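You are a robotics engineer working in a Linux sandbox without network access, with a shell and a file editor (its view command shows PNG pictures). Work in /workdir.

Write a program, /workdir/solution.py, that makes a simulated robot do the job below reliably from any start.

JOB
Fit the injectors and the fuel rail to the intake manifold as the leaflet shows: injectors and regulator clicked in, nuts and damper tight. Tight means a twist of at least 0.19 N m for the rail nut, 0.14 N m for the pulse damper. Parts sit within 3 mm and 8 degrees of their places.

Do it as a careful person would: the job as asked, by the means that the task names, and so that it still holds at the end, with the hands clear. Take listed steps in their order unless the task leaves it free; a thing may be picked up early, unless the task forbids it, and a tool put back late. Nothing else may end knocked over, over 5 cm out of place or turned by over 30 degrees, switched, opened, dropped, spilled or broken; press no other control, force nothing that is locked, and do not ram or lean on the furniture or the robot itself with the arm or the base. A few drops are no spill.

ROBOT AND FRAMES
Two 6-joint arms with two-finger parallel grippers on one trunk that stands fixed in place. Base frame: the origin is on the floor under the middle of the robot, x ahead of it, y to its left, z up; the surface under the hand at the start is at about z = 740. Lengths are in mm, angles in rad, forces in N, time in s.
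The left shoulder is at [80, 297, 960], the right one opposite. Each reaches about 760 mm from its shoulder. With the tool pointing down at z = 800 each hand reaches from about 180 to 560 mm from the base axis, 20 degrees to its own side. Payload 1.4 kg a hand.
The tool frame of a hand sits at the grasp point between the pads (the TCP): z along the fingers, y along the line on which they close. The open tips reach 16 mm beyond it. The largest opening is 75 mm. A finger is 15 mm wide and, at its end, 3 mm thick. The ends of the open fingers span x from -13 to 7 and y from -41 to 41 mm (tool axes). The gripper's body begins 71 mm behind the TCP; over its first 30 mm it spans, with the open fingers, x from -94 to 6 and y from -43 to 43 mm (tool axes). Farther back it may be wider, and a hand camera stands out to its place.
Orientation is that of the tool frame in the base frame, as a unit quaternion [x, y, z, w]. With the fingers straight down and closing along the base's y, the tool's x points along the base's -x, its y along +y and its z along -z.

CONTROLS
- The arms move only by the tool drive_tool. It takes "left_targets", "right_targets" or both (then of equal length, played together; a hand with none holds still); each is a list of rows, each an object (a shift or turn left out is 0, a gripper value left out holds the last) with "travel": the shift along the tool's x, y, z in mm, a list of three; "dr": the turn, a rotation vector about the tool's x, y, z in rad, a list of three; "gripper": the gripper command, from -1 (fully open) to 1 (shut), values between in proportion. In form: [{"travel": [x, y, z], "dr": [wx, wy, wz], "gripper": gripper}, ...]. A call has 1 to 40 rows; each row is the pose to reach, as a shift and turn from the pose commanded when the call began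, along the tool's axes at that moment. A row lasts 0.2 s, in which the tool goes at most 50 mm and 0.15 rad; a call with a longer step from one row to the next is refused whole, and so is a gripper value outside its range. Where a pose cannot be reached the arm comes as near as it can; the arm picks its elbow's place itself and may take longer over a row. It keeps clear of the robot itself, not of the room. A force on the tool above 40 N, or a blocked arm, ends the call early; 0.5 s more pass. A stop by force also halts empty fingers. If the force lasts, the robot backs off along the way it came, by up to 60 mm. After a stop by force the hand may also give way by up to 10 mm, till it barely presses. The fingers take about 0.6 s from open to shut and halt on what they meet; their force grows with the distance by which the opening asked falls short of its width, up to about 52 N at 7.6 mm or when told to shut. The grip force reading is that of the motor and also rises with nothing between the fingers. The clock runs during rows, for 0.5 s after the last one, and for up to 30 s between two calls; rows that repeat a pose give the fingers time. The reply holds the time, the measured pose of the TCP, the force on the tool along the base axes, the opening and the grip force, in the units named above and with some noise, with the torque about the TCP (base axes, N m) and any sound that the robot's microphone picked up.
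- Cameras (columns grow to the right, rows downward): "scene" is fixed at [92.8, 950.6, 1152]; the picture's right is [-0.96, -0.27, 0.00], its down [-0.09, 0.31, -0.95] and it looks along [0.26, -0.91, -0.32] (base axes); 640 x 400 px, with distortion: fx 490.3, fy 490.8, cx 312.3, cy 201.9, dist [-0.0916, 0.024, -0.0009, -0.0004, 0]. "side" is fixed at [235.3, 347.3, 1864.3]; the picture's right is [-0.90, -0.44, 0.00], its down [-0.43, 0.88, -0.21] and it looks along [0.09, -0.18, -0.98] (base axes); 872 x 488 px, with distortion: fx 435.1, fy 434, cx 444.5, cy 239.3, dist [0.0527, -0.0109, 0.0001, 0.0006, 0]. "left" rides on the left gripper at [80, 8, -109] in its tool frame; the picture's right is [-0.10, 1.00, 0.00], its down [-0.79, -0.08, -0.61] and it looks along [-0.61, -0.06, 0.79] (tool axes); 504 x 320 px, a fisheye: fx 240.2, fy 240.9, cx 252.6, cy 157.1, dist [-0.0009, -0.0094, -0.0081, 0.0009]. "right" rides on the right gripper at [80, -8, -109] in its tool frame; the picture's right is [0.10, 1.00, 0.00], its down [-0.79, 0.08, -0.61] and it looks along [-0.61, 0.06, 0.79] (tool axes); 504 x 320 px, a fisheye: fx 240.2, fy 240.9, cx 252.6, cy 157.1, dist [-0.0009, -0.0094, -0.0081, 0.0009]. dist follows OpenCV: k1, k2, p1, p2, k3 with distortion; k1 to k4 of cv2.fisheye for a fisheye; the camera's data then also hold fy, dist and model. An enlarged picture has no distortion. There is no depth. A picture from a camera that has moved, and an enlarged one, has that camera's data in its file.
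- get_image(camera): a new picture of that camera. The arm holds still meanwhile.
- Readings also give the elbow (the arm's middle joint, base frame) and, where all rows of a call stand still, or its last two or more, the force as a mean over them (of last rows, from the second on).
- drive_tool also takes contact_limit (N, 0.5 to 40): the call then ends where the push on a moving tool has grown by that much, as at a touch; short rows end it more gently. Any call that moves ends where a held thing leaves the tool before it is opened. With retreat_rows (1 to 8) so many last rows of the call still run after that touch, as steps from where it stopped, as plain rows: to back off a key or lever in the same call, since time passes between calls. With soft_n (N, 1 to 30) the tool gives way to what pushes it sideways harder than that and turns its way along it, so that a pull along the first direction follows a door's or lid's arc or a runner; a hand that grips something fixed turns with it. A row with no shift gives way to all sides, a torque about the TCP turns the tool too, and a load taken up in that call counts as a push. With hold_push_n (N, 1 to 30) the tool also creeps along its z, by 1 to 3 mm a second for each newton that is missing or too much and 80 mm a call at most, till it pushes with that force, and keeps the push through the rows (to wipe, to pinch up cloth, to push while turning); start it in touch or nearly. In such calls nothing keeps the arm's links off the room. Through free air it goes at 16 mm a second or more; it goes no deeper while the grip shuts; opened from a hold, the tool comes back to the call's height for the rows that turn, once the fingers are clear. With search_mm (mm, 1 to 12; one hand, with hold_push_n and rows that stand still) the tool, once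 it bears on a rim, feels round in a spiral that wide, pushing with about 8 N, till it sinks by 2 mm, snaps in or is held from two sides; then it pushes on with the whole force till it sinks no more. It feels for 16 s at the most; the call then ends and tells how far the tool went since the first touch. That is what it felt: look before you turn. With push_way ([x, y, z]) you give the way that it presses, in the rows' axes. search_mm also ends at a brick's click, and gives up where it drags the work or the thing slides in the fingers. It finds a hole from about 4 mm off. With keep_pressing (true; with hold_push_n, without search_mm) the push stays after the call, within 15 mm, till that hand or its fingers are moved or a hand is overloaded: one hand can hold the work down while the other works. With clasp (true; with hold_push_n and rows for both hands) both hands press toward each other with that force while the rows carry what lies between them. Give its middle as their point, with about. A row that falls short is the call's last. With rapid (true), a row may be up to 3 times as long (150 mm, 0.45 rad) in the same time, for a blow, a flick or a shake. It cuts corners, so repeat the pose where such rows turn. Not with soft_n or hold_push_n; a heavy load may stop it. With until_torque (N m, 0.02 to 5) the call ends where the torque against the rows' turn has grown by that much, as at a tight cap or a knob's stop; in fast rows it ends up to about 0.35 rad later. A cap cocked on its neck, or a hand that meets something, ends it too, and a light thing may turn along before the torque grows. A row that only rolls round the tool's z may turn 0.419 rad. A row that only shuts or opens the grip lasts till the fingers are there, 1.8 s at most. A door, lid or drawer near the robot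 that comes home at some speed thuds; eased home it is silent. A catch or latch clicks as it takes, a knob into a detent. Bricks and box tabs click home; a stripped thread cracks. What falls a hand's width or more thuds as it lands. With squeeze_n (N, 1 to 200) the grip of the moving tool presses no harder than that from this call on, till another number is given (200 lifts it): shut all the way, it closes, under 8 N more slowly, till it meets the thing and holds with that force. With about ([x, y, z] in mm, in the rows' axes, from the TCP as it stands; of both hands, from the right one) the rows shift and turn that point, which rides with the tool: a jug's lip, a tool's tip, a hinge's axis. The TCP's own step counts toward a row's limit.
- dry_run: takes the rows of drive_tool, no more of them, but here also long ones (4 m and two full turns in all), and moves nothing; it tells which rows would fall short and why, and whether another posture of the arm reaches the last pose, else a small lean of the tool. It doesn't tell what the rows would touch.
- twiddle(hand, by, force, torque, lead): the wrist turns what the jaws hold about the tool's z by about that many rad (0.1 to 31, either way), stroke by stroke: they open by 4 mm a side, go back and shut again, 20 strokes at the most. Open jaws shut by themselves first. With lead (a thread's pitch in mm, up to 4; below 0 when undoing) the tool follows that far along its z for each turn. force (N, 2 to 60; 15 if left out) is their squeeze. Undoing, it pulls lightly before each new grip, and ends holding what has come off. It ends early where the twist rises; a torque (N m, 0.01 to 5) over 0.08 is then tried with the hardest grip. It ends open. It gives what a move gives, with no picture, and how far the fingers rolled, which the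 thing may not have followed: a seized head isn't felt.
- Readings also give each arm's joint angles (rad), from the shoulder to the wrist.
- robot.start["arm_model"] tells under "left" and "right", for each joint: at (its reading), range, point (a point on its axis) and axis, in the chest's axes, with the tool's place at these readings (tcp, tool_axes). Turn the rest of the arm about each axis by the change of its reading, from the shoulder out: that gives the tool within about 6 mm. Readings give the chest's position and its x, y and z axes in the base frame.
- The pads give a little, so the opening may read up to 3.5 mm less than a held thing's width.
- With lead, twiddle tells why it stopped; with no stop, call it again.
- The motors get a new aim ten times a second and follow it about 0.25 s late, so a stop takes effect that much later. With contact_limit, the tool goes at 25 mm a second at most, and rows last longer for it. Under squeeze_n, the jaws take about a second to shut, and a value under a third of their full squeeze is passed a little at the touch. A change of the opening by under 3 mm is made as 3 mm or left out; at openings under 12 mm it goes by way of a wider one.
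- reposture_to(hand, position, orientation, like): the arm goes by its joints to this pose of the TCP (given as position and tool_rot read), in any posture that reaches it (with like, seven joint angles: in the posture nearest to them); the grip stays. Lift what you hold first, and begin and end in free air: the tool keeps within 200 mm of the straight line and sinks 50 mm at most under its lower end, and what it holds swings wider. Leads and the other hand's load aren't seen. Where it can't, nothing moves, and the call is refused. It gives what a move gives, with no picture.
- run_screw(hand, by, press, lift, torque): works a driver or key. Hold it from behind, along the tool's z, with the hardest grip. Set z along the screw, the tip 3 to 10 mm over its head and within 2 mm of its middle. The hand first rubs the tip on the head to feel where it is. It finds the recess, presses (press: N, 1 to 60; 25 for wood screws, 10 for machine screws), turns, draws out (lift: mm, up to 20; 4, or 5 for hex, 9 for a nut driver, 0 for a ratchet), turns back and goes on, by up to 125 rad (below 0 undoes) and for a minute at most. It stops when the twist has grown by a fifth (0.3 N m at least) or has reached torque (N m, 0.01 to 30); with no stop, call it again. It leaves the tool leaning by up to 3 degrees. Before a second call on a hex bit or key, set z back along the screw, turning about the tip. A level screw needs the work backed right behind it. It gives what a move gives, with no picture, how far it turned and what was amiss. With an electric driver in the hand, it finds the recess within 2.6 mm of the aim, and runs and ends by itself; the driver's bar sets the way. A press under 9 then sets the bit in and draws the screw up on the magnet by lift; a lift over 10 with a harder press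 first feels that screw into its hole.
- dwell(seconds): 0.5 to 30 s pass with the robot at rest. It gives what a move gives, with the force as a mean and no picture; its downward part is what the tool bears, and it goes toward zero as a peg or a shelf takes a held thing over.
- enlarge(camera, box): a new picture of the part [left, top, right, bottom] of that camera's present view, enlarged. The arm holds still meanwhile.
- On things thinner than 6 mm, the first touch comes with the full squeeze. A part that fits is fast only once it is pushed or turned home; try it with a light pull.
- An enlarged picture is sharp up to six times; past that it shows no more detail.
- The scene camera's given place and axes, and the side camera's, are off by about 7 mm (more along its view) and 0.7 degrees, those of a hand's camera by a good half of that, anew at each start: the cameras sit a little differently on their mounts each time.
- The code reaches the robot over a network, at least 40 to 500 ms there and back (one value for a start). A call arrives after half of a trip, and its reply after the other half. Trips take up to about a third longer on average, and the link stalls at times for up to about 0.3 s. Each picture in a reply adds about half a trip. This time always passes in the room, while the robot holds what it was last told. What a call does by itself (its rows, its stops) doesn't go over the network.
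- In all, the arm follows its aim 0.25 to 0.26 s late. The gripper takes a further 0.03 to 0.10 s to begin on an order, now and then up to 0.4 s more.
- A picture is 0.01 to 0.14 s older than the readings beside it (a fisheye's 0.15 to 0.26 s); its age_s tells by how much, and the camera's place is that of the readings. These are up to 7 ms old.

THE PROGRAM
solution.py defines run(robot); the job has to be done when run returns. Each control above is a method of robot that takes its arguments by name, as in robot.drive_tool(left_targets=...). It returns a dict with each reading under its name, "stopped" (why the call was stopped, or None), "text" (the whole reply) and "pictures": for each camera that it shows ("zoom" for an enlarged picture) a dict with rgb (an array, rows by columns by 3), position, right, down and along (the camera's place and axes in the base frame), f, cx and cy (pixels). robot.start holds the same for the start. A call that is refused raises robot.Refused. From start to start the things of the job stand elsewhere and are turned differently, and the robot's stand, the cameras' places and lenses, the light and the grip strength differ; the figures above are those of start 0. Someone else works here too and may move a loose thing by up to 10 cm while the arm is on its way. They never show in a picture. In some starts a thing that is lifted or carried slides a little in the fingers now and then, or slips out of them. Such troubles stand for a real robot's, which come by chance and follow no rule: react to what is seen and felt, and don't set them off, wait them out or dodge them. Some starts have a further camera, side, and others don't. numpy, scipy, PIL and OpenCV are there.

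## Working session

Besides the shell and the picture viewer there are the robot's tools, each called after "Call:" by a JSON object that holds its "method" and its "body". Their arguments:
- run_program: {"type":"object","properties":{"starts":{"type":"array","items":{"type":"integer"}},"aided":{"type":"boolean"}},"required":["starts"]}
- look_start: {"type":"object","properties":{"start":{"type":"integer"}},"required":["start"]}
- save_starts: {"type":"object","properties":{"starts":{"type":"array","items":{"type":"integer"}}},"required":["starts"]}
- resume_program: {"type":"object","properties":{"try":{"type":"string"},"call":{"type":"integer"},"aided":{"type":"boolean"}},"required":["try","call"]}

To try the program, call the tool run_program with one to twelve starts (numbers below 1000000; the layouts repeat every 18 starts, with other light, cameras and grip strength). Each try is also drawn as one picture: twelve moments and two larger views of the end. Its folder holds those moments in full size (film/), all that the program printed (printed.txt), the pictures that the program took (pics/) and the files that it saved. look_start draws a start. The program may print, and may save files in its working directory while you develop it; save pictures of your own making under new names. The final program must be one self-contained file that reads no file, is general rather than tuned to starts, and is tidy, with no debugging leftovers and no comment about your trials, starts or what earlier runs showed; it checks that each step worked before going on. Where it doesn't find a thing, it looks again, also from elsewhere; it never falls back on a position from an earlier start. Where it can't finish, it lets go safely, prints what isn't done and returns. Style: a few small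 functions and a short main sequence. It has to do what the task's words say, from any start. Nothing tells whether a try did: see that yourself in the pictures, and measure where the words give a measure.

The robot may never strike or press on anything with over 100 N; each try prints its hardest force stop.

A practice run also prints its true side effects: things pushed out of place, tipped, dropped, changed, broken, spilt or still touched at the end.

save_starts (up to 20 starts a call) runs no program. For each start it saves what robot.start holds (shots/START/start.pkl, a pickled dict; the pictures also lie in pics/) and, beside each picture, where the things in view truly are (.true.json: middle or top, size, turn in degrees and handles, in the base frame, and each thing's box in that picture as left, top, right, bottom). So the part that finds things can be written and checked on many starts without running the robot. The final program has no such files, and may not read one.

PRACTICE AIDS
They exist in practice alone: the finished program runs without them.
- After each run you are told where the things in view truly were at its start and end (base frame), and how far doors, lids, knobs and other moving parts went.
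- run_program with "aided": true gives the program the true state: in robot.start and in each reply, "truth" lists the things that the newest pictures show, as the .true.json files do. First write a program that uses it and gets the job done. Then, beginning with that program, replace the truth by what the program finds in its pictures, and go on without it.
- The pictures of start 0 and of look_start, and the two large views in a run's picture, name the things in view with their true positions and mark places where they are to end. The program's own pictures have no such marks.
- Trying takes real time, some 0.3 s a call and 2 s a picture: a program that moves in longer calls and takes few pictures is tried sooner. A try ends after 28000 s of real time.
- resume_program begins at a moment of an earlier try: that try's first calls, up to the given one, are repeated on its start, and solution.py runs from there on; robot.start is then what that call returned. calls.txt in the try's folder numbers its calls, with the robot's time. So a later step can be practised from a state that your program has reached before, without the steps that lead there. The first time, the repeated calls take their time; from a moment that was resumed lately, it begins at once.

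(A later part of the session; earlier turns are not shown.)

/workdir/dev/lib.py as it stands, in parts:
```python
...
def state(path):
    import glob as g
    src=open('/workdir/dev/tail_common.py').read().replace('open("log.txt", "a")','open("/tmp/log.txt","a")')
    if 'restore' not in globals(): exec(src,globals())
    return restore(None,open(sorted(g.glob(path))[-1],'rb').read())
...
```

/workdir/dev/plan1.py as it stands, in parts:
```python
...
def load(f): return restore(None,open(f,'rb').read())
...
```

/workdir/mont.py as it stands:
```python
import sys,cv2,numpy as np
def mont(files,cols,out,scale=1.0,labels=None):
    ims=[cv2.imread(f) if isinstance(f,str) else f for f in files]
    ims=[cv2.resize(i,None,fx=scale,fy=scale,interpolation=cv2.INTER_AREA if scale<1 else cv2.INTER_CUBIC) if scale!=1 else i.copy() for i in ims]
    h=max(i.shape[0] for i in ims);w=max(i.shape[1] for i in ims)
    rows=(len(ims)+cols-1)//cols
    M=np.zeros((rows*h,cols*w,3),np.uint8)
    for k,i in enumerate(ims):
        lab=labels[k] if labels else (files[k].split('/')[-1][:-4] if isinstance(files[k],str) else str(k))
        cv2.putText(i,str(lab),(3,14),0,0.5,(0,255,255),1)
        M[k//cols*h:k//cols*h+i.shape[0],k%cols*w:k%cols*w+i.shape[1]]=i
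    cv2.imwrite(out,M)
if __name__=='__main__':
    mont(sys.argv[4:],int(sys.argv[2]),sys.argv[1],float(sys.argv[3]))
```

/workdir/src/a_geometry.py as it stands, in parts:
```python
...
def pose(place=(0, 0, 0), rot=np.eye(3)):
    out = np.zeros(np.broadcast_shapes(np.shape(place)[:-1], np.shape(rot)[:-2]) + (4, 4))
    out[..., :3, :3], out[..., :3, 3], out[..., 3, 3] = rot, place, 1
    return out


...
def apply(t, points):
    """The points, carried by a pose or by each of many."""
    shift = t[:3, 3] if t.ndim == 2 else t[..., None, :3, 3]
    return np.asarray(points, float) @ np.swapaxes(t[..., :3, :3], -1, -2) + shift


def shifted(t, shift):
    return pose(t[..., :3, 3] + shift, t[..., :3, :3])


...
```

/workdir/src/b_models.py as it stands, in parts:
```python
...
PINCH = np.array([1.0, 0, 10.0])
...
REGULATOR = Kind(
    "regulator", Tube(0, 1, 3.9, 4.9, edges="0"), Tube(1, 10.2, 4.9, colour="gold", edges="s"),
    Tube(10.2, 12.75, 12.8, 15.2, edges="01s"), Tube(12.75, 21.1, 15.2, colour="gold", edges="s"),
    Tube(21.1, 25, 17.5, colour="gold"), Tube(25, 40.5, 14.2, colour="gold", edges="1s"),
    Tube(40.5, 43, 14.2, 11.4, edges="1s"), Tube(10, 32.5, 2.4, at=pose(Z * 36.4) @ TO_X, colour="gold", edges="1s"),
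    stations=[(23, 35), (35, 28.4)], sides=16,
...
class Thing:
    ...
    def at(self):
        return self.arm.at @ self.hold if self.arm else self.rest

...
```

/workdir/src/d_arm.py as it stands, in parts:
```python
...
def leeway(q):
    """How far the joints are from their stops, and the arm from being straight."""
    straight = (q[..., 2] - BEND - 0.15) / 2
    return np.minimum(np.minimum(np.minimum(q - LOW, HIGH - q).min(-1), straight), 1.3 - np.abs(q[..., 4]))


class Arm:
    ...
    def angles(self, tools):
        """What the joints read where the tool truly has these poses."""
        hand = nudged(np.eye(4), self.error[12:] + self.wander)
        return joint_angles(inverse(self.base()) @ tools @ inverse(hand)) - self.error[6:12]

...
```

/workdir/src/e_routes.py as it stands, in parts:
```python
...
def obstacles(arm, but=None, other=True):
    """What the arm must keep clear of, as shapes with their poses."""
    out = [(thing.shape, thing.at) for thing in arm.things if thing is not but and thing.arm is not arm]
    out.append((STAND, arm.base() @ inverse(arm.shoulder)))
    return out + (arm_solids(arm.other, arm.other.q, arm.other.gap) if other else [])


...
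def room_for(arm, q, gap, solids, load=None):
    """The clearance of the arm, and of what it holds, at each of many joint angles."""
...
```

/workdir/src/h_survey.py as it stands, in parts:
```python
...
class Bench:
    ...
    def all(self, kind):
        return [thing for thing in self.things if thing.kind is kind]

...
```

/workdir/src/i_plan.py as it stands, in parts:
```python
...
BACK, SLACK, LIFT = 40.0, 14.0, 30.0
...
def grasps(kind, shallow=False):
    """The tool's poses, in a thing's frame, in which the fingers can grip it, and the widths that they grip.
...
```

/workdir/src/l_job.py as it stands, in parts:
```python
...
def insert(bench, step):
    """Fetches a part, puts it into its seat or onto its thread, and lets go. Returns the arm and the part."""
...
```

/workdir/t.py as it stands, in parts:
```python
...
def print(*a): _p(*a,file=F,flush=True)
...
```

View /tmp/m.png

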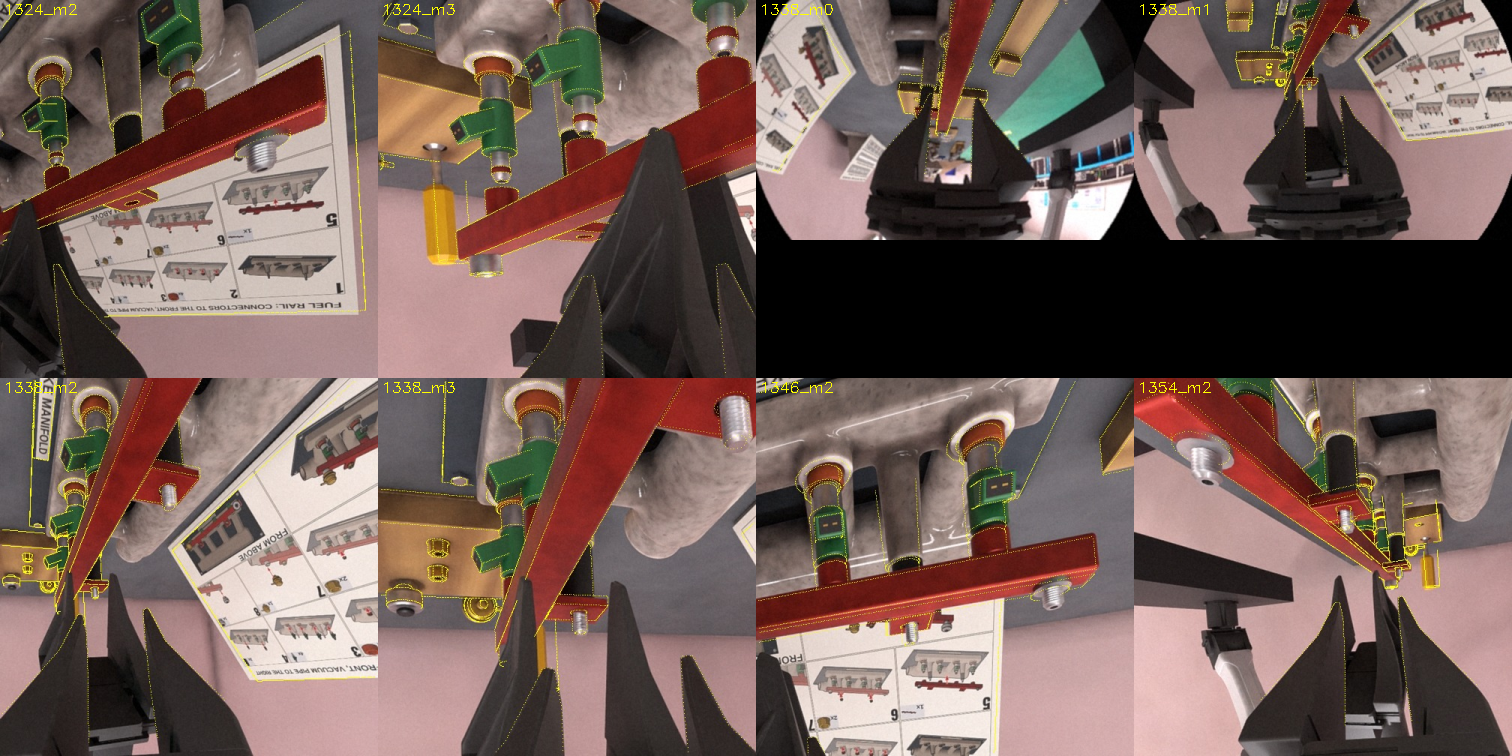

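```bash
cd /workdir; for s in 20 28 23 21 26; do echo == $s; grep -E "SURVEY|TROUBLE|FITTED|LOOK_FOR|PUT_AWAY|SET_DOWN|PRESS_FLAT|!!|GAVE|LEFT" runs/043_start$s/log.txt | grep -v "heard: snap" | sed -E 's/ <(fit_part|carry_out|work|insert|follow_)//g; s/cpu.*//' | cut -c1-150 | head -42; done
```

```text
== 20
[ 128   176] SURVEY {} [577.42  51.37 740.  ] 
[ 197   230] FITTED seal 286s 
[ 259   277] PRESS_FLAT left
[ 277   289] PRESS_FLAT left
[ 293   300] FITTED seal 417s 
[ 365   351] FITTED seal 503s 
[ 427   400] FITTED seal 584s 
[ 437   415] TROUBLE the injector is not where it was  <look <grip <pick_up <fetch
[ 441   416] LOOK_FOR injector [531.51 233.95 756.34]
[ 468   435]    !! drive_tool stopped in row 3 (left hand): the held thing left the tool; the commanded pose is now the measured one {} ['stopped in r
[ 468   435] TROUBLE the left arm was stopped on its way  <follow <slide <lift <pick_up <fetch
[ 472   436] LOOK_FOR injector [528.05 234.65 785.39]
[ 558   497] FITTED injector 774s 
[ 678   586] FITTED injector 925s 
[ 690   593] TROUBLE the injector is not where it was  <look <grip <pick_up <fetch
[ 694   595] LOOK_FOR injector [668.19 484.62 751.15]
[ 952  2527] TROUBLE the injector does not go into its seat  <enter
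[1187  2777] TROUBLE the injector does not go into its seat  <enter
[1361  2970] TROUBLE the injector does not go into its seat  <enter
[1481  3116] TROUBLE the injector does not go into its seat  <enter
[1722  3373] TROUBLE the injector does not come to rest over its place  <line_up <enter
[1896  3574] TROUBLE the injector does not go into its seat  <enter
[2198  3897] TROUBLE the injector does not go into its seat  <enter
[2300  4000] FITTED injector 3308s 
[2300  4001] TROUBLE the injector cannot be brought to its place as it lies  <fetch
[2306  4004] LOOK_FOR injector [804.53 445.35 754.09]
[2317  4015] TROUBLE the injector cannot be brought to its place as it lies  <fetch
[2321  4017] LOOK_FOR injector [802.36 448.79 752.83]
[2331  4026] TROUBLE the injector cannot be brought to its place as it lies  <fetch
[2335  4028] LOOK_FOR injector [802.79 448.4  752.58]
[2345  4037] TROUBLE the injector cannot be brought to its place as it lies  <fetch
[2349  4039] LOOK_FOR injector [801.32 447.49 753.76]
[2359  4048] TROUBLE the injector cannot be brought to its place as it lies  <fetch
[2363  4050] LOOK_FOR injector [802.44 448.77 753.21]
[2373  4059] TROUBLE the injector cannot be brought to its place as it lies  <fetch
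[2377  4061] LOOK_FOR injector [802.25 448.48 752.94]
[2387  4069] TROUBLE the injector cannot be brought to its place as it lies  <fetch
[2391  4071] LOOK_FOR injector [802.51 448.7  752.57]
[2401  4081] TROUBLE the injector cannot be brought to its place as it lies  <fetch
[2405  4083] LOOK_FOR injector [802.35 448.63 752.96]
[2416  4093] LEFT ['injector', 'spacer', 'rail', 'nut', 'regulator', 'damper']
== 28
[ 132   180] SURVEY {} [ 527.04 -101.55  740.  ] 
[ 202   235] FITTED seal 314s 
[ 276   291] FITTED seal 408s 
[ 398   373] PRESS_FLAT left
[ 413   383] FITTED seal 572s 
[ 434   399] SET_DOWN left [-75. 132.   0.] z[0. 0. 1.] x[-0.87  0.5   0.  ]
[ 557   489] FITTED seal 761s 
[ 655   568] FITTED injector 911s 
[ 793   674] FITTED injector 1088s 
[ 799   681] TROUBLE the injector is not where it was  <look <grip <pick_up <fetch
[ 803   683] LOOK_FOR injector [700.16 321.64 749.45]
[ 825   697] TROUBLE the left arm falls short  <follow <slide <grip <pick_up <fetch
[ 833   704] TROUBLE the injector is not where it was  <look <grip <pick_up <fetch
[ 837   706] LOOK_FOR injector [699.72 319.94 750.99]
[ 851   733] TROUBLE the injector is not where it was  <look <grip <pick_up <fetch
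[ 855   736] LOOK_FOR injector [700.83 318.98 752.31]
[ 869   793] TROUBLE the injector is not where it was  <look <grip <pick_up <fetch
[ 873   795] LOOK_FOR injector [700.72 318.92 752.23]
[ 969  2523] FITTED injector 1461s 
[1066  2628] FITTED injector 1617s 
[1118  2679] FITTED spacer 1708s 
[1183  2742] FITTED spacer 1812s 
[1278  2880] FITTED rail 1967s 
[1454  3090]    !! drive_tool stopped in row 19 (right hand): the torque grew by the amount asked; the commanded pose is now the measured one {} ['sto
[1478  3117] FITTED nut 2356s 
[1755  3411]    !! drive_tool stopped in row 3 (right hand): the torque grew by the amount asked; the commanded pose is now the measured one {} ['stop
[1780  3441] FITTED nut 2864s 
[1780  3444] TROUBLE the regulator cannot be brought to its place as it lies  <fetch
[1786  3447] LOOK_FOR regulator [ 695.81 -213.68  757.08]
[1797  3468] TROUBLE the regulator cannot be brought to its place as it lies  <fetch
[1801  3471] LOOK_FOR regulator [ 698.51 -214.05  757.47]
[1811  3489] TROUBLE the regulator cannot be brought to its place as it lies  <fetch
[1815  3492] LOOK_FOR regulator [ 695.94 -214.72  756.23]
[1825  3512] TROUBLE the regulator cannot be brought to its place as it lies  <fetch
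[1829  3515] LOOK_FOR regulator [ 697.06 -214.25  757.46]
[1839  3535] TROUBLE the regulator cannot be brought to its place as it lies  <fetch
[1843  3539] LOOK_FOR regulator [ 696.83 -214.66  757.48]
[1853  3558] TROUBLE the regulator cannot be brought to its place as it lies  <fetch
[1857  3561] LOOK_FOR regulator [ 697.31 -211.73  757.52]
[1867  3580] TROUBLE the regulator cannot be brought to its place as it lies  <fetch
[1871  3584] LOOK_FOR regulator [ 698.58 -214.56  757.52]
[1881  3604] TROUBLE the regulator cannot be brought to its place as it lies  <fetch
== 23
[ 139   182] SURVEY {} [407.    -4.85 740.  ] 
[ 221   246] FITTED seal 328s 
[ 323   321] FITTED seal 442s 
[ 392   371] FITTED seal 528s 
[ 461   418] FITTED seal 616s 
[ 536   477] FITTED injector 732s 
[ 614   537] FITTED injector 854s 
[ 684   592] FITTED injector 960s 
[ 757   654] FITTED injector 1075s 
[ 809   696] FITTED spacer 1154s 
[ 861   786] FITTED spacer 1235s 
== 21
[ 134   178] SURVEY {} [ 441.68 -102.42  740.  ] 
[ 190   232] FITTED seal 341s 
[ 252   285] FITTED seal 437s 
[ 346   358] FITTED seal 566s 
[ 420   415] FITTED seal 677s 
[ 549   516] FITTED injector 875s 
[ 626   583] FITTED injector 1014s 
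[ 736   685] FITTED injector 1187s 
[ 812   859] FITTED injector 1331s 
[ 860  1561] FITTED spacer 1488s 
[ 912  2557] FITTED spacer 1624s 
[ 984  2637] FITTED rail 1739s 
[1106  2797]    !! drive_tool stopped in row 29 (right hand): the torque grew by the amount asked; the commanded pose is now the measured one {} ['sto
[1127  2822] FITTED nut 2067s 
[1283  3019]    !! drive_tool stopped in row 35 (right hand): the torque grew by the amount asked; the commanded pose is now the measured one {} ['sto
[1295  3036] TROUBLE the right arm falls short  <follow <slide <let_go <screw_down
[1308  3046]    !! drive_tool stopped in row 2 (right hand): the torque grew by the amount asked; the commanded pose is now the measured one {} ['stop
[1324  3067] FITTED nut 2475s 
[1433  3191] FITTED regulator 2680s 
[1512  3313]    !! drive_tool stopped in row 21 (left hand): the torque grew by the amount asked; the commanded pose is now the measured one {} ['stop
[1534  3340] FITTED damper 2900s 
[1536  3343] LEFT []
== 26
[ 145   192] LOOK_FOR injector None
[ 166   207] SURVEY {} [471.75 -99.44 740.  ] 
[ 241   265] FITTED seal 354s 
[ 294   304] FITTED seal 428s 
[ 350   344] FITTED seal 498s 
[ 425   393] FITTED seal 579s 
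[ 514   468] FITTED injector 705s 
[ 643   555] FITTED injector 863s 
[ 723   613] FITTED injector 977s 
[ 817   694] FITTED injector 1113s 
[ 892   800] FITTED spacer 1204s 
[ 974  2513] FITTED spacer 1448s 
[1202  2781] FITTED rail 1743s 
[1353  2976]    !! drive_tool stopped in row 25 (right hand): the torque grew by the amount asked; the commanded pose is now the measured one {} ['sto
[1377  2998] FITTED nut 2071s 
[1679  3289]    !! drive_tool stopped in row 3 (right hand): the torque grew by the amount asked; the commanded pose is now the measured one {} ['stop
[1701  3312] FITTED nut 2556s 
[1801  3417] FITTED regulator 2695s 
[1820  3430]    !! drive_tool stopped in row 4 (right hand): the held thing left the tool; the commanded pose is now the measured one {} ['stops so fa
[1820  3430] TROUBLE the right arm was stopped on its way  <follow <move <line_up <enter
[1824  3432] LOOK_FOR damper [ 523.85 -489.44  932.  ]
[1980  3571] TROUBLE the left arm falls short  <follow <move <screw_down
[1986  3574] TROUBLE the left arm falls short  <follow <move <screw_down
[2026  3647]    !! drive_tool stopped in row 21 (left hand): the torque grew by the amount asked; the commanded pose is now the measured one {} ['stop
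[2050  3672] FITTED damper 3080s 
[2052  3675] LEFT []
```

```bash
cd /workdir; sed -n 1,30p runs/043_start20/log.txt | grep -E "inspect|large" | cut -c1-150; awk '/^\[ 427/,/^\[ 720/' runs/043_start20/log.txt | grep -v -E "measure|push|press" | cut -c1-170 | head -70
```

```text
[  76    58] large seal board 0.81 [ -2.7 298.   -0.7] z[ 0.   -0.01  1.  ] x[ 1.  0. -0.]
[  76    62] large fittings board 0.75 [  -9.1 -327.   -11.2] z[0.   0.01 1.  ] x[ 1.  0. -0.]
[  76    71] large rail 0.74 [-139.9   28.9   12.2] z[-0.01 -0.    1.  ] x[ 1.   -0.1   0.01]
[  76    75] large rail rest 0.53 [ 18.3 558.2   0.4] z[ 0.02 -0.01  1.  ] x[ 0.03 -1.   -0.01]
[  76    82] large leaflet 0.66 [263.2 -43.5  -0. ] z[0.06 0.02 1.  ] x[ 0.97  0.24 -0.07]
[  82    89] inspect nut driver [ 638. -317.  829.] 0.55 [  69.9 -368.6   11. ] z[-0.    0.01  1.  ] x[-1.   -0.01 -0.  ]
[  85    91] inspect spacer [ 493. -230.  776.] 0.68 [ -83.  -275.    19.9] z[0.02 0.01 1.  ] x[-1.    0.01  0.02]
[  88    93] inspect spacer [ 493. -280.  776.] 0.67 [ -82.5 -325.8   18.3] z[0.02 0.01 1.  ] x[-1.    0.02  0.02]
[  89    94] inspect nut [ 553. -230.  764.] 0.75 [ -23.4 -275.3   18.9] z[-0.01 -0.    1.  ] x[-0.49 -0.87 -0.01]
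[  90    96] inspect nut [ 553. -280.  765.] 0.73 [ -22.9 -325.5   19.3] z[-0.01 -0.    1.  ] x[-1.   -0.02 -0.01]
[  91    97] inspect damper [ 524. -322.  787.] 0.62 [ -54.2 -368.8   22.5] z[0.01 0.   1.  ] x[-1.    0.02  0.01]
[  97   123] inspect regulator [ 421. -186.  757.] 0.71 [-154.7 -249.9   17. ] z[-0.05  0.97 -0.24] x[-1.   -0.04  0.04]
[ 101   128] inspect seal [490. 397. 774.] 0.75 [-84.2 345.9  26.6] z[-0. -0.  1.] x[-1.    0.07 -0.  ]
[ 102   129] inspect seal [514. 365. 774.] 0.72 [-60.2 313.6  26.5] z[ 0. -0.  1.] x[-1. -0.  0.]
[ 105   131] inspect seal [490. 333. 773.] 0.75 [-84.5 282.8  26.7] z[-0. -0.  1.] x[-1.    0.08 -0.  ]
[ 106   133] inspect seal [514. 301. 773.] 0.68 [-60.5 250.7  26.8] z[0. 0. 1.] x[-1.    0.03  0.  ]
[ 110   152] inspect injector [524. 229. 751.] 0.55 [ -4.5 172.9  22.6] z[-0.98  0.02 -0.21] x[ 0.12 -0.77 -0.62]
[ 116   160] inspect injector [792. 443. 751.] 0.59 [261.1 416.6  14.9] z[-0.93 -0.38 -0.  ] x[-0.37  0.92  0.09]
[ 122   168] inspect injector [420. 418. 751.] 0.64 [-149.9  412.8    8.2] z[-0.14 -0.99  0.01] x[-0.99  0.14  0.09]
[ 128   176] inspect injector [676. 475. 751.] 0.60 [ 53.4 431.7  11.4] z[ 0.97 -0.25  0.01] x[-0.25 -0.97  0.06]
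[ 427   400]   seated True true [575.0, -83.0, 789.0] -109.0 0
[ 427   400] FITTED seal 584s cpu 78s mem 566M
[ 428   411] grip left injector h27 t1.20 [ -4.5 172.9  22.6] z[-0.98  0.02 -0.21] x[ 0.12 -0.77 -0.62]
[ 432   413]   look left injector 0.52 moved [-1.3  2.6 -3. ] [ -6.3 173.5  20.4] z[-0.97  0.07 -0.23] x[ 0.1  -0.77 -0.64]
[ 437   415]   look left injector 0.12 moved [0. 0. 0.] [ -6.3 173.5  20.4] z[-0.97  0.07 -0.23] x[ 0.1  -0.77 -0.64]
[ 437   415] TROUBLE the injector is not where it was  <look <grip <pick_up <fetch <insert <fit_part <carry_out <work
[ 441   416] recovered None
[ 441   416] LOOK_FOR injector [531.51 233.95 756.34]
[ 451   425] inspect injector [519. 230. 751.] 0.59 [ -8.8 176.5  23.2] z[-0.97  0.03 -0.24] x[ 0.13 -0.77 -0.62]
[ 451   428] grip left injector h27 t1.20 [ -8.8 176.5  23.9] z[-0.97  0.03 -0.24] x[ 0.13 -0.77 -0.62]
[ 455   431]   look left injector 0.56 moved [ 1.8 -1.3 -1.8] [ -7.2 174.2  22.1] z[-0.97  0.06 -0.24] x[ 0.11 -0.76 -0.64]
[ 461   433]   look left injector 0.44 moved [-3.1  1.2  1.6] [-10.2 176.5  25. ] z[-0.96  0.04 -0.28] x[ 0.16 -0.72 -0.67]
[ 467   435]     gripped l F [-2.1 -0.3  5. ] gap 15.6 [-34.3 176.8  18.2]
[ 468   435] TROUBLE the left arm was stopped on its way  <follow <follow_ <slide <lift <pick_up <fetch <insert <fit_part <carry_out <work
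[ 472   436] recovered None
[ 472   436] LOOK_FOR injector [528.05 234.65 785.39]
[ 482   445] inspect injector [520. 237. 751.] 0.62 [ -9.7 177.2  26. ] z[-0.96  0.1  -0.27] x[-0.14 -0.98  0.11]
[ 482   447] grip left injector h27 t1.50 [ -9.7 177.2  26.4] z[-0.96  0.1  -0.27] x[-0.14 -0.98  0.11]
[ 486   450]   look left injector 0.57 moved [1.9 0.4 0.5] [ -7.9 177.4  27. ] z[-0.96  0.11 -0.27] x[-0.15 -0.98  0.13]
[ 493   453]   look left injector 0.58 moved [-0.1 -1.9 -0.7] [ -8.  175.5  26.5] z[-0.96  0.11 -0.27] x[-0.15 -0.98  0.13]
[ 499   454]     gripped l F [-0.6  5.2  6.2] gap 15.6 [-32.2 183.8  17.1]
[ 502   456]   hold left 0.58 [ 0.4 -0.2  0.9 -2.9 -1.2 -0.4] gap 15.6
[ 505   459]   hold left 0.62 [-0.2  0.2  0.7 -0.7 -0.2 -0.2] gap 15.6
[ 505   459] grip right injector h72 t0.60 [-123.7  -43.9  209.6] z[-0.6  -0.55  0.58] x[ 0.79 -0.52  0.32]
[ 509   462]   look right injector 0.60 moved [ 2.5 -2.2  1.3] [-121.1  -45.3  211.8] z[-0.6  -0.57  0.56] x[ 0.8  -0.51  0.32]
[ 514   464]   look right injector 0.61 moved [ 1.  -1.2  0.8] [-119.7  -47.2  212.5] z[-0.61 -0.56  0.56] x[ 0.78 -0.54  0.32]
[ 518   466]     gripped r F [-1.2 -0.3 -0.6] gap 9.9 [-163.4  -87.6  253.4]
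[ 523   469]   hold right 0.56 [-3.3 -0.3 -2.2 -0.3  3.   1.1] gap 9.9
[ 547   491]    !! drive_tool None {} ['heard: snap']
[ 558   497]   seated True true [566.0, -82.0, 816.0] -91.0 0
[ 558   497] FITTED injector 774s cpu 102s mem 610M
[ 559   501] grip left injector h27 t1.80 [-149.9  412.8    9.5] z[-0.14 -0.99  0.01] x[-0.99  0.14  0.09]
[ 564   503]   look left injector 0.49 moved [-4.   1.2 -1.3] [-154.2  414.     7.6] z[-0.14 -0.99  0.03] x[-0.99  0.14  0.09]
[ 568   505]   look left injector 0.60 moved [0.1 0.9 0. ] [-154.   415.     7.8] z[-0.14 -0.99  0.03] x[-0.98  0.14  0.13]
[ 574   506]     gripped l F [1.1 1.3 1.6] gap 16.0 [-156.6  388.6    8.5]
[ 577   508]   hold left 0.63 [-0.6 -0.7  1.3 -0.4  0.8  2. ] gap 16.0
[ 581   512]   hold left 0.61 [ 0.2 -0.4 -0.  -1.6 -0.2  2.7] gap 16.0
[ 581   512] grip right injector h72 t0.60 [-167.3   30.2  301.9] z[ 0.29 -0.95  0.13] x[ 0.04 -0.12 -0.99]
[ 585   515]   look right injector 0.61 moved [-0.1 -3.8 -3.8] [-166.6   26.3  297.1] z[ 0.27 -0.95  0.15] x[ 0.02 -0.15 -0.99]
[ 591   518]   look right injector 0.64 moved [ 0.1  0.1 -0.1] [-167.    26.1  296.6] z[ 0.28 -0.95  0.16] x[ 0.01 -0.17 -0.99]
[ 597   520]     gripped r F [0.8 0.1 0.1] gap 9.9 [-147.2  -42.1  308.5]
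[ 603   525]   hold right 0.57 [-2.7 -1.4 -1.2 -1.2  1.9  1.1] gap 9.9
[ 667   578]    !! drive_tool None {} ['heard: snap']
[ 678   586]   seated True true [566.0, 6.0, 816.0] -88.0 0
[ 678   586] FITTED injector 925s cpu 117s mem 636M
[ 679   589] grip left injector h27 t2.40 [ 53.4 431.7  11.4] z[ 0.97 -0.25  0.01] x[-0.25 -0.97  0.06]
[ 683   591]   look left injector 0.35 moved [-3.5  3.4  0. ] [ 50.  435.1  11.8] z[ 0.97 -0.25  0.  ] x[-0.24 -0.97  0.09]
[ 690   593]   look left injector 0.37 moved [0. 0. 0.] [ 50.  435.1  11.8] z[ 0.97 -0.25  0.  ] x[-0.24 -0.97  0.09]
[ 690   593] TROUBLE the injector is not where it was  <look <grip <pick_up <fetch <insert <fit_part <carry_out <work
[ 694   595] recovered None
[ 694   595] LOOK_FOR injector [668.19 484.62 751.15]
[ 704   602] inspect injector [677. 475. 751.] 0.59 [ 47.6 437.   12.7] z[ 0.97 -0.24 -0.  ] x[-0.24 -0.97  0.07]
[ 704   604] grip left injector h27 t2.10 [ 47.6 437.   12.7] z[ 0.97 -0.24 -0.  ] x[-0.24 -0.97  0.07]
[ 708   606]   look left injector 0.57 moved [ 1.   0.6 -0.7] [ 48.6 437.5  12.1] z[ 0.97 -0.24 -0.  ] x[-0.24 -0.97  0.08]
[ 715   608]   look left injector 0.50 moved [-0.3 -0.7  0.5] [ 48.3 437.   12.8] z[ 0.97 -0.24 -0.01] x[-0.24 -0.97  0.09]
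[ 721   609]     gripped l F [0.7 0.  4.4] gap 15.6 [ 74.7 430.3  12.1]
[ 724   611]   hold left 0.39 [-0.1  1.8  0.3  1.5 -0.8  0.3] gap 15.6
[ 727   615]   hold left 0.52 [-0.1  0.1  0.2 -0.5  0.2  1.6] gap 15.6
[ 727   615] grip right injector h72 t0.90 [-130.    28.   268.9] z[ 0.1  -0.94  0.31] x[-0.77 -0.27 -0.58]
[ 731   618]   look right injector 0.65 moved [ 1.4 -4.5 -4.1] [-128.1   23.   263.7] z[ 0.09 -0.94  0.34] x[-0.77 -0.28 -0.58]
[ 738   620]   look right injector 0.64 moved [ 0.8 -1.2  1.9] [-126.9   21.9  265.6] z[ 0.08 -0.94  0.34] x[-0.76 -0.28 -0.59]
[ 741   622]     gripped r F [3.6 1.3 2.3] gap 9.9 [-121.7  -45.7  289.4]
[ 747   626]   hold right 0.57 [-0.9 -2.4 -2.5 -1.7  0.3 -3.1] gap 9.9
[ 952  2527] TROUBLE the injector does not go into its seat  <enter <insert <fit_part <carry_out <work
[ 955  2530] recovered None
[ 958  2535]   hold right 0.65 [-0.7 -3.6  0.2 -2.9  0.5 -0.5] gap 9.9
[ 958  2536] grip left injector h27 t2.10 [-218.2  -90.   244.4] z[ 0.69 -0.37  0.63] x[ 0.44 -0.48 -0.76]
[ 962  2540]   look left injector 0.42 moved [-4.6 -1.2 -1.2] [-222.9  -90.5  243.6] z[ 0.69 -0.39  0.62] x[ 0.42 -0.48 -0.77]
[ 969  2545]   look left injector 0.56 moved [-1.6  1.1  0.4] [-224.3  -88.5  244.2] z[ 0.68 -0.4   0.61] x[ 0.43 -0.46 -0.78]
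[ 972  2547]     gripped l F [-1.8  1.1  0. ] gap 15.6 [-206.3  -98.4  259.9]
```

```bash
cd /workdir; ls shots | tr '\n' ' '; python3 - <<'E'
import json,glob,numpy as np
for s in range(18):
    T={}
    for f in glob.glob(f'shots/{s}/pics/*.true.json'):
        d=json.load(open(f))
        d=d if isinstance(d,list) else d.get('things',d)
        for t in d:
            c=t.get('centre') or t.get('middle') or t.get('top')
            T[(t['name'],tuple(c))]=t
    if s==0: print(list(T.values())[0])
    out=[]
    for (n,c),t in T.items():
        r=min(np.hypot(c[0]-60,c[1]-300),np.hypot(c[0]-60,c[1]+300))
        if n in('intake manifold',): out.insert(0,f'MAN{c[:2]}')
        elif r>560 and any(k in n for k in('fuel inj','regul','damper','nut','spacer','seal','fuel rail')) and 'driver' not in n and 'board' not in n: out.append(f'{n.split()[-1][:4]}({c[0]:.0f},{c[1]:.0f},{c[2]:.0f})r{r:.0f}')
    print(s,*out)
E
```

```text
0 1 10 11 12 13 14 15 16 17 2 3 4 5 6 7 8 9 {'name': 'injector seal', 'centre': [427.0, 391.0, 772.0], 'size': [22.0, 22.0, 13.0], 'yaw': -90.0, 'tilt': 0, 'foot_top_z': [766.0, 779.0], 'box': [320, 110, 335, 125]}
0
1 inje(647,308,749)r587 inje(648,103,753)r620 inje(619,198,749)r568
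2 inje(666,481,749)r632 inje(802,445,749)r756
3
4
5
6
7 inje(644,369,749)r588 inje(636,483,749)r604 inje(675,302,749)r615
8 inje(693,268,749)r634 inje(686,112,749)r654
9 regu(639,-349,758)r581
10 inje(698,321,749)r638 inje(710,118,749)r675 regu(692,-214,758)r638
11 inje(659,480,749)r625 regu(642,-197,758)r591
12
13 inje(725,234,749)r668 inje(642,163,751)r598
14 inje(633,204,753)r581 regu(625,-219,763)r571
15
16 inje(697,215,750)r643 inje(664,382,749)r610 inje(648,471,749)r612
17
```

```bash
cd /workdir; ls runs/043_start28/ov | grep -i insp_reg | head -3; ls runs/043_start20/ov | grep -i insp_inj | tail -2;  R=runs/043_start28/ov; python3 mont.py /tmp/m.png 3 0.9 $(ls $R/*insp_reg* | head -2) $(ls runs/043_start20/ov/*insp_inj* | tail -1); grep "inspect regul" runs/043_start28/log.txt | head -4
```

```text
0093_insp_regulator_0.08.jpg
0094_insp_regulator_0.08.jpg
0101_insp_regulator_0.52.jpg
2401_insp_injector_0.58.jpg
2415_insp_injector_0.58.jpg
[  93   106] inspect regulator [575. 274. 783.] 0.08 [ 73.7 375.   51.9] z[-0.95  0.17 -0.27] x[-0.32 -0.34  0.88]
[  94   109] inspect regulator [641. 210. 783.] 0.08 [146.2 314.3  45.7] z[-0.9  -0.42 -0.16] x[-0.43  0.71  0.56]
[ 101   143] inspect regulator [ 701. -225.  757.] 0.52 [ 146.1 -113.2   18.1] z[ 0.96 -0.28 -0.07] x[ 0.28  0.96 -0.07]
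[1797  3467] inspect regulator [ 706. -226.  757.] 0.69 [ 149.3 -114.2   20.5] z[ 0.94 -0.26 -0.22] x[ 0.26  0.96 -0.01]
```

View /tmp/m.png

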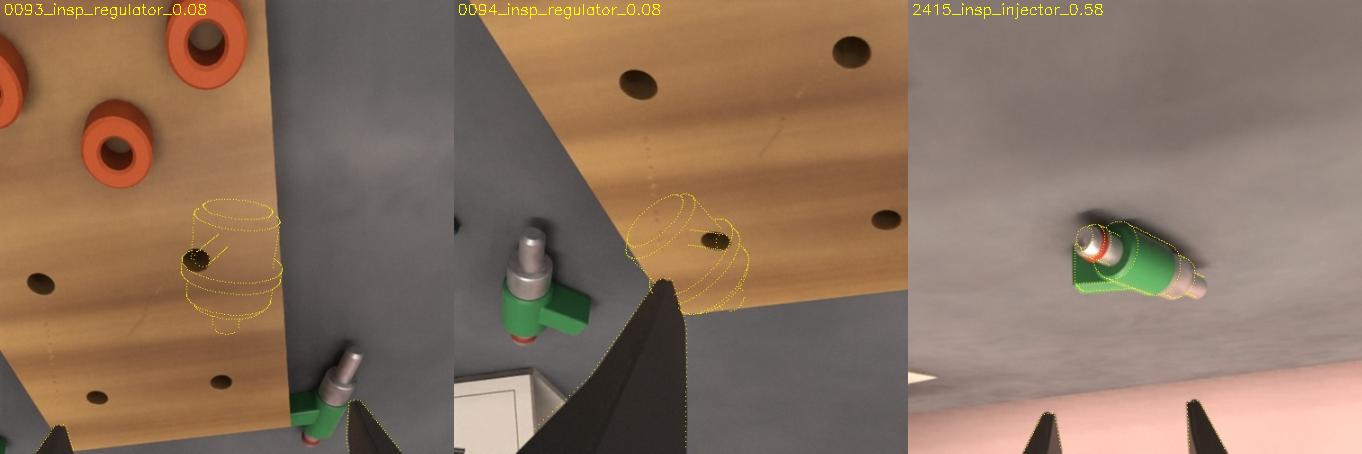

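```bash
cd /workdir; R=runs/043_start28/ov; python3 mont.py /tmp/m.png 2 0.9 $R/0101_insp_reg* $R/1797_insp_reg*; cat > /tmp/a.py <<'E'
import sys;sys.path.insert(0,'dev')
from lib import *
import lib
for pat in ('runs/043_start28/st/1797_trouble.pkl','runs/043_start28/st/*survey*'):
  b=state(pat);t=b.all(REGULATOR)[0];arm=b.arms[1]
  print(t.at.round(2))
  for shallow in (False,True):
    tools,widths=grasps(REGULATOR,shallow);T=t.at@tools
    s=[T,T@pose(-Z*BACK),shifted(T,Z*LIFT)]
    ease=np.min([leeway(arm.angles(x)) for x in s],0)
    ok=np.flatnonzero(ease>0.0)
    sol=obstacles(arm,t,False)
    room=np.array([[room_for(arm,arm.angles(x[i])[None],g,sol)[0] for x,g in zip([T]+s,np.round([widths[i],widths[i]+14,widths[i]+14,widths[i]]))] for i in ok])
    print(shallow,len(tools),len(ok))
    for j in np.argsort(-room.min(1))[:6]:
        i=ok[j];print(ease[i].round(2),room[j].round(1),widths[i],'z',T[i,:3,2].round(2),'y',T[i,:3,1].round(2),apply(T[i],PINCH).round())
E
OMP_NUM_THREADS=1 python3 /tmp/a.py
```

```text
[[   0.26    0.22    0.94  676.32]
 [   0.96   -0.05   -0.26 -215.74]
 [  -0.01    0.98   -0.22  762.31]
 [   0.      0.      0.      1.  ]]
False 390 46
0.02 [-21.2  -5.8 -17.3  -6. ] 35.0 z [ 0.5   0.49 -0.71] y [0.34 0.65 0.68] [ 698. -222.  757.]
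0.29 [ -3.3  -9.6 -15.2 -22.1] 35.0 z [ 0.61  0.66 -0.44] y [0.3  0.32 0.9 ] [ 698. -222.  757.]
0.42 [-24.8 -24.8 -20.9 -16.5] 35.0 z [ 0.76 -0.21 -0.62] y [ 0.26  0.96 -0.01] [ 698. -222.  757.]
0.24 [-23.2 -25.9 -21.1 -24.8] 35.0 z [ 0.7   0.7  -0.12] y [-0.22  0.05 -0.98] [ 698. -222.  757.]
0.51 [ -3.7  -9.9 -22.5 -26. ] 35.0 z [ 0.8   0.42 -0.42] y [0.3  0.32 0.9 ] [ 698. -222.  757.]
0.28 [-25.1 -26.  -18.5 -16. ] 35.0 z [ 0.63  0.09 -0.77] y [0.33 0.87 0.36] [ 698. -222.  757.]
True 2362 267
0.02 [-12.5  -4.9 -10.2  -6.4] 28.4 z [ 0.54  0.56 -0.63] y [0.33 0.55 0.77] [ 709. -228.  757.]
0.15 [-14.1  -6.4  -9.3 -12.8] 28.4 z [ 0.58  0.61 -0.54] y [0.32 0.44 0.84] [ 709. -228.  757.]
0.12 [-14.4 -14.4  -6.2 -14. ] 35.0 z [ 0.63 -0.33 -0.71] y [ 0.2   0.94 -0.26] [ 699. -221.  761.]
0.22 [-15.1  -7.5 -11.1 -14.2] 28.4 z [ 0.61  0.66 -0.44] y [0.3  0.32 0.9 ] [ 709. -229.  756.]
0.2 [-15.7 -15.7  -5.8 -15. ] 35.0 z [ 0.64 -0.26 -0.72] y [ 0.23  0.96 -0.14] [ 699. -221.  762.]
0.26 [-15.8 -15.8  -9.  -15.7] 35.0 z [ 0.66 -0.19 -0.73] y [ 0.26  0.96 -0.01] [ 699. -222.  762.]
[[   0.28    0.08    0.96  673.15]
 [   0.96    0.05   -0.28 -214.73]
 [  -0.07    1.     -0.07  759.03]
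 [   0.      0.      0.      1.  ]]
False 390 40
0.26 [-18.2 -19.5 -13.3 -12. ] 35.0 z [ 0.65 -0.24 -0.72] y [ 0.28  0.96 -0.07] [ 695. -221.  758.]
0.38 [ -3.4  -9.7 -21.6 -22.9] 35.0 z [ 0.68  0.6  -0.42] y [0.18 0.41 0.89] [ 695. -221.  758.]
0.29 [-24.1  -5.2 -21.6  -9.6] 35.0 z [ 0.6   0.41 -0.68] y [0.26 0.71 0.65] [ 695. -221.  758.]
0.57 [-25.2 -25.2 -13.2 -22.9] 35.0 z [ 0.88 -0.12 -0.46] y [0.29 0.9  0.32] [ 695. -221.  758.]
0.49 [-25.2 -25.2 -22.3 -20.1] 35.0 z [ 0.83 -0.28 -0.49] y [ 0.28  0.96 -0.07] [ 695. -221.  758.]
0.39 [-25.4 -25.4  -7.8 -21.3] 35.0 z [ 0.79 -0.43 -0.44] y [ 0.23  0.87 -0.45] [ 695. -221.  758.]
True 2362 231
0.06 [-13.2  -4.2  -7.   -7.8] 28.4 z [ 0.54  0.64 -0.54] y [0.21 0.52 0.83] [ 706. -228.  759.]
0.12 [-14.1  -4.4 -14.   -9.9] 35.0 z [ 0.51  0.57 -0.64] y [0.24 0.62 0.75] [ 694. -224.  760.]
0.04 [-14.1 -14.1  -8.7 -11.4] 35.0 z [ 0.6  -0.41 -0.69] y [ 0.25  0.91 -0.33] [ 696. -220.  762.]
0.17 [-15.3 -15.3  -6.4 -11.6] 35.0 z [ 0.62 -0.33 -0.71] y [ 0.27  0.94 -0.2 ] [ 696. -220.  762.]
0.22 [-14.3  -7.8 -14.3 -15.6] 35.0 z [ 0.56  0.7  -0.44] y [0.18 0.41 0.89] [ 694. -225.  759.]
0.25 [-15.8 -15.8  -9.5 -12.1] 35.0 z [ 0.65 -0.24 -0.72] y [ 0.28  0.96 -0.07] [ 696. -221.  762.]
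```

View /tmp/m.png

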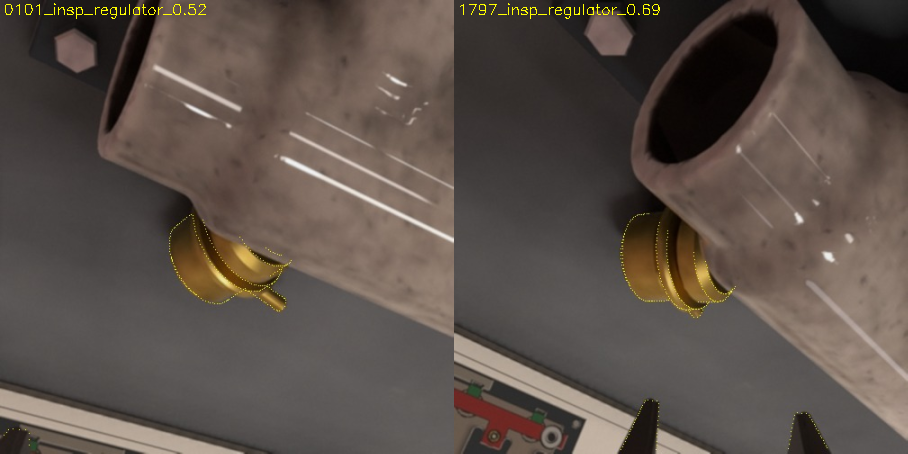

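```bash
cd /workdir; awk '/^\[ 747/,/^\[ 952/' runs/043_start20/log.txt | sed -E 's/ x\[.*//' | cut -c1-170 | head -50; ls runs/043_start20/ov | awk -F_ '$1>747 && $1<955' | tr '\n' ' '
```

```text
[ 747   626]   hold right 0.57 [-0.9 -2.4 -2.5 -1.7  0.3 -3.1] gap 9.9
[ 756   635]   measure 0.55 1.2s r[ 2.5 -1.1 -0.4] l[-0.4 -0.2  0. ] hold[ 0.1 -0.2 -0.3 -1.   0.4 -1.6] [ 3.  43.6 66.9] z[-0.01  0.02  1.  ]
[ 767   643]   measure 0.57 0.8s r[-1.1  2.6 -0.4] l[0.1 0.1 0.3] hold[-0.6 -0.2  0.  -0.1  0.4  1.7] [-2.4 45.4 61.5] z[0.   0.01 1.  ]
[ 778   651]   measure 0.56 0.9s r[ 0.5 -1.   0.1] l[-0.2 -0.  -0.3] hold[ 0.4 -0.2  0.  -0.1 -0.4 -0.4] [ 0.9 41.8 65.2] z[-0.01  0.01  1.  ]
[ 789   660]   measure 0.56 1.2s r[ 0.4 -0.4  0.2] l[ 0.1 -0.1  0.1] hold[ 0.1 -0.  -0.  -0.2 -0.1  0.2] [ 0.2 44.4 63.6] z[-0.01  0.    1.  ]
[ 791   667]     push4  r F [-4.4 -4.4  6.9] gap 9.9 load [ 1.4 46.9 35. ] z[-0.01 -0.01  1.  ]
[ 792   670]     press6 r F [ 2.5 -1.2  4.4] gap 9.9 load [ 1.9 48.5 35.8] z[-0.01 -0.01  1.  ]
[ 793   670]     push3  r F [-0.2 -1.4  5.6] gap 9.9 load [ 1.9 48.3 35.5] z[-0.01 -0.01  1.  ]
[ 804   679]   measure 0.57 1.0s r[-1.2  1.2 -0.5] l[ 0.9 -1.2 -0.8] hold[-1.5 -4.   0.1 -3.4  1.1 -2. ] [-2.9 40.4 66.5] z[0.02 0.06 1.  ]
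[ 815   688]   measure 0.57 2.3s r[ 0.7  0.1 -0.4] l[ 0.5 -0.4 -0.4] hold[ 0.1  0.8 -0.   0.6  0.  -1.1] [-0.9 42.6 62.9] z[ 0.   -0.01  1.  ]
[ 817   695]     push4  r F [-1.3 -1.9  6.9] gap 9.9 load [ 1.2 48.3 33.9] z[-0.01 -0.03  1.  ]
[ 818   697]     press6 r F [-4.3 -2.8  5.2] gap 9.9 load [ 1.3 49.5 34.2] z[-0.01 -0.03  1.  ]
[ 819   698]     push3  r F [-5.4 -3.6  4.1] gap 9.9 load [ 1.4 49.5 34.1] z[-0.01 -0.03  1.  ]
[ 830   706]   measure 0.60 1.1s r[ 0.1  0.2 -0.4] l[-0.7 -0.2 -0.4] hold[-1.8 -4.1  0.3 -2.3  1.2  1.6] [-2.5 38.9 66.3] z[0.02 0.04 1.  ]
[ 841   714]   measure 0.61 0.9s r[ 0.2 -0.2  0.7] l[ 0.1 -0.1  0. ] hold[ 0.4  0.  -0.  -0.1 -0.5  0.1] [-0.6 42.5 63. ] z[-0.01  0.01  1.  ]
[ 849   728]   measure 0.60 3.1s r[-0.8  0.6 -0.1] l[-0.1 -0.1  0.2] hold[ 0.1  0.4 -0.   0.1 -0.   0.1] [-1.2 44.  58.9] z[ 0. -0.  1.]
[ 860   745]   measure 0.60 1.8s r[ 0.6 -0.6  0.2] l[ 0.1  0.  -0.4] hold[ 0.  -0.7  0.  -0.2 -0.1  0.2] [ 1.  42.4 62.5] z[-0.  0.  1.]
[ 862   761]     push4  r F [-0.4 -0.4  6. ] gap 9.9 load [ 7.4 51.1 51.9] z[-0.03 -0.03  1.  ]
[ 873   788]   measure 0.60 6.8s r[ 1.  -1.7 -0.7] l[-0.  -0.2  0.1] hold[-0.8 -1.5  0.  -1.5  0.9 -3.2] [-3.2 36.9 62.1] z[0.02 0.04 1.  ]
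[ 884   827]   measure 0.60 11.2s r[-1.4  1.6  0.3] l[-0.3  0.2 -0.4] hold[ 0.3 -0.2 -0.1 -0.3 -0.4 -0.5] [-3.6 45.2 60.8] z[-0.01  0.01  1.  ]
[ 892   884]   measure 0.60 20.8s r[0.  1.2 0.3] l[ 0.1 -0.2  0.2] hold[-0.2 -0.1  0.3  0.3  0.2  0.1] [-2.6 44.7 61.7] z[ 0.01 -0.01  1.  ]
[ 903   929]   measure 0.57 14.5s r[ 0.9 -0.8 -0.6] l[-0.2  0.1 -0.2] hold[ 0.1 -0.3 -0.1 -0.1 -0.4  0.3] [-1.5 41.  59.4] z[-0.    0.01  1.  ]
[ 912  1116]   measure 0.58 41.7s r[ 0.4 -1.3 -0.1] l[0.  0.1 0.1] hold[ 0.1  0.8  0.   0.4  0.3 -0.1] [-2.  43.2 59.5] z[ 0.01 -0.01  1.  ]
[ 914  1224]     push4  r F [-3.4 -2.9  5.1] gap 9.9 load [ 2.  48.9 48.9] z[-0.01 -0.04  1.  ]
[ 925  1422]   measure 0.57 40.5s r[ 0.3 -0.1  0.2] l[ 0.7  0.1 -0.4] hold[-0.9 -2.9  0.  -2.1  0.8  0. ] [-1.8 40.8 67.7] z[0.01 0.04 1.  ]
[ 934  1626]   measure 0.57 29.5s r[-2.1  1.7  0.1] l[-0.  -0.1 -0.3] hold[ 0.4  0.4 -0.2  0.1 -0.1 -1.5] [-2.  45.9 62.1] z[-0.01  0.    1.  ]
[ 945  2512]   measure 0.57 1.0s r[0.7 0.4 0.7] l[ 0.6 -0.4 -0.3] hold[ 0.1 -0.3  0.  -0.6 -0.1  0.2] [ 0.5 44.4 63.1] z[-0.    0.01  1.  ]
[ 947  2521]     push4  r F [-5.1 -5.7  6.7] gap 9.9 load [ 0.3 49.2 34.3] z[-0.   -0.01  1.  ]
[ 948  2524]     press6 r F [ 3.3 -1.7  4.5] gap 9.9 load [ 1.2 50.8 34.9] z[-0.01 -0.02  1.  ]
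[ 949  2525]     push3  r F [-0.5 -2.5  5.6] gap 9.9 load [ 0.9 50.7 34.5] z[-0.   -0.02  1.  ]
[ 952  2527] TROUBLE the injector does not go into its seat  <enter <insert <fit_part <carry_out <work
0756_m1.jpg 0756_m3.jpg 0767_m1.jpg 0767_m3.jpg 0778_m1.jpg 0778_m3.jpg 0789_m1.jpg 0789_m3.jpg 0804_m1.jpg 0804_m3.jpg 0815_m1.jpg 0815_m3.jpg 0830_m1.jpg 0830_m3.jpg 0841_m1.jpg 0841_m3.jpg 0849_m1.jpg 0849_m3.jpg 0860_m1.jpg 0860_m3.jpg 0873_m1.jpg 0873_m3.jpg 0884_m1.jpg 0884_m3.jpg 0892_m1.jpg 0892_m3.jpg 0903_m1.jpg 0903_m3.jpg 0912_m1.jpg 0912_m3.jpg 0925_m1.jpg 0925_m3.jpg 0934_m1.jpg 0934_m3.jpg 0945_m1.jpg 0945_m3.jpg 
```

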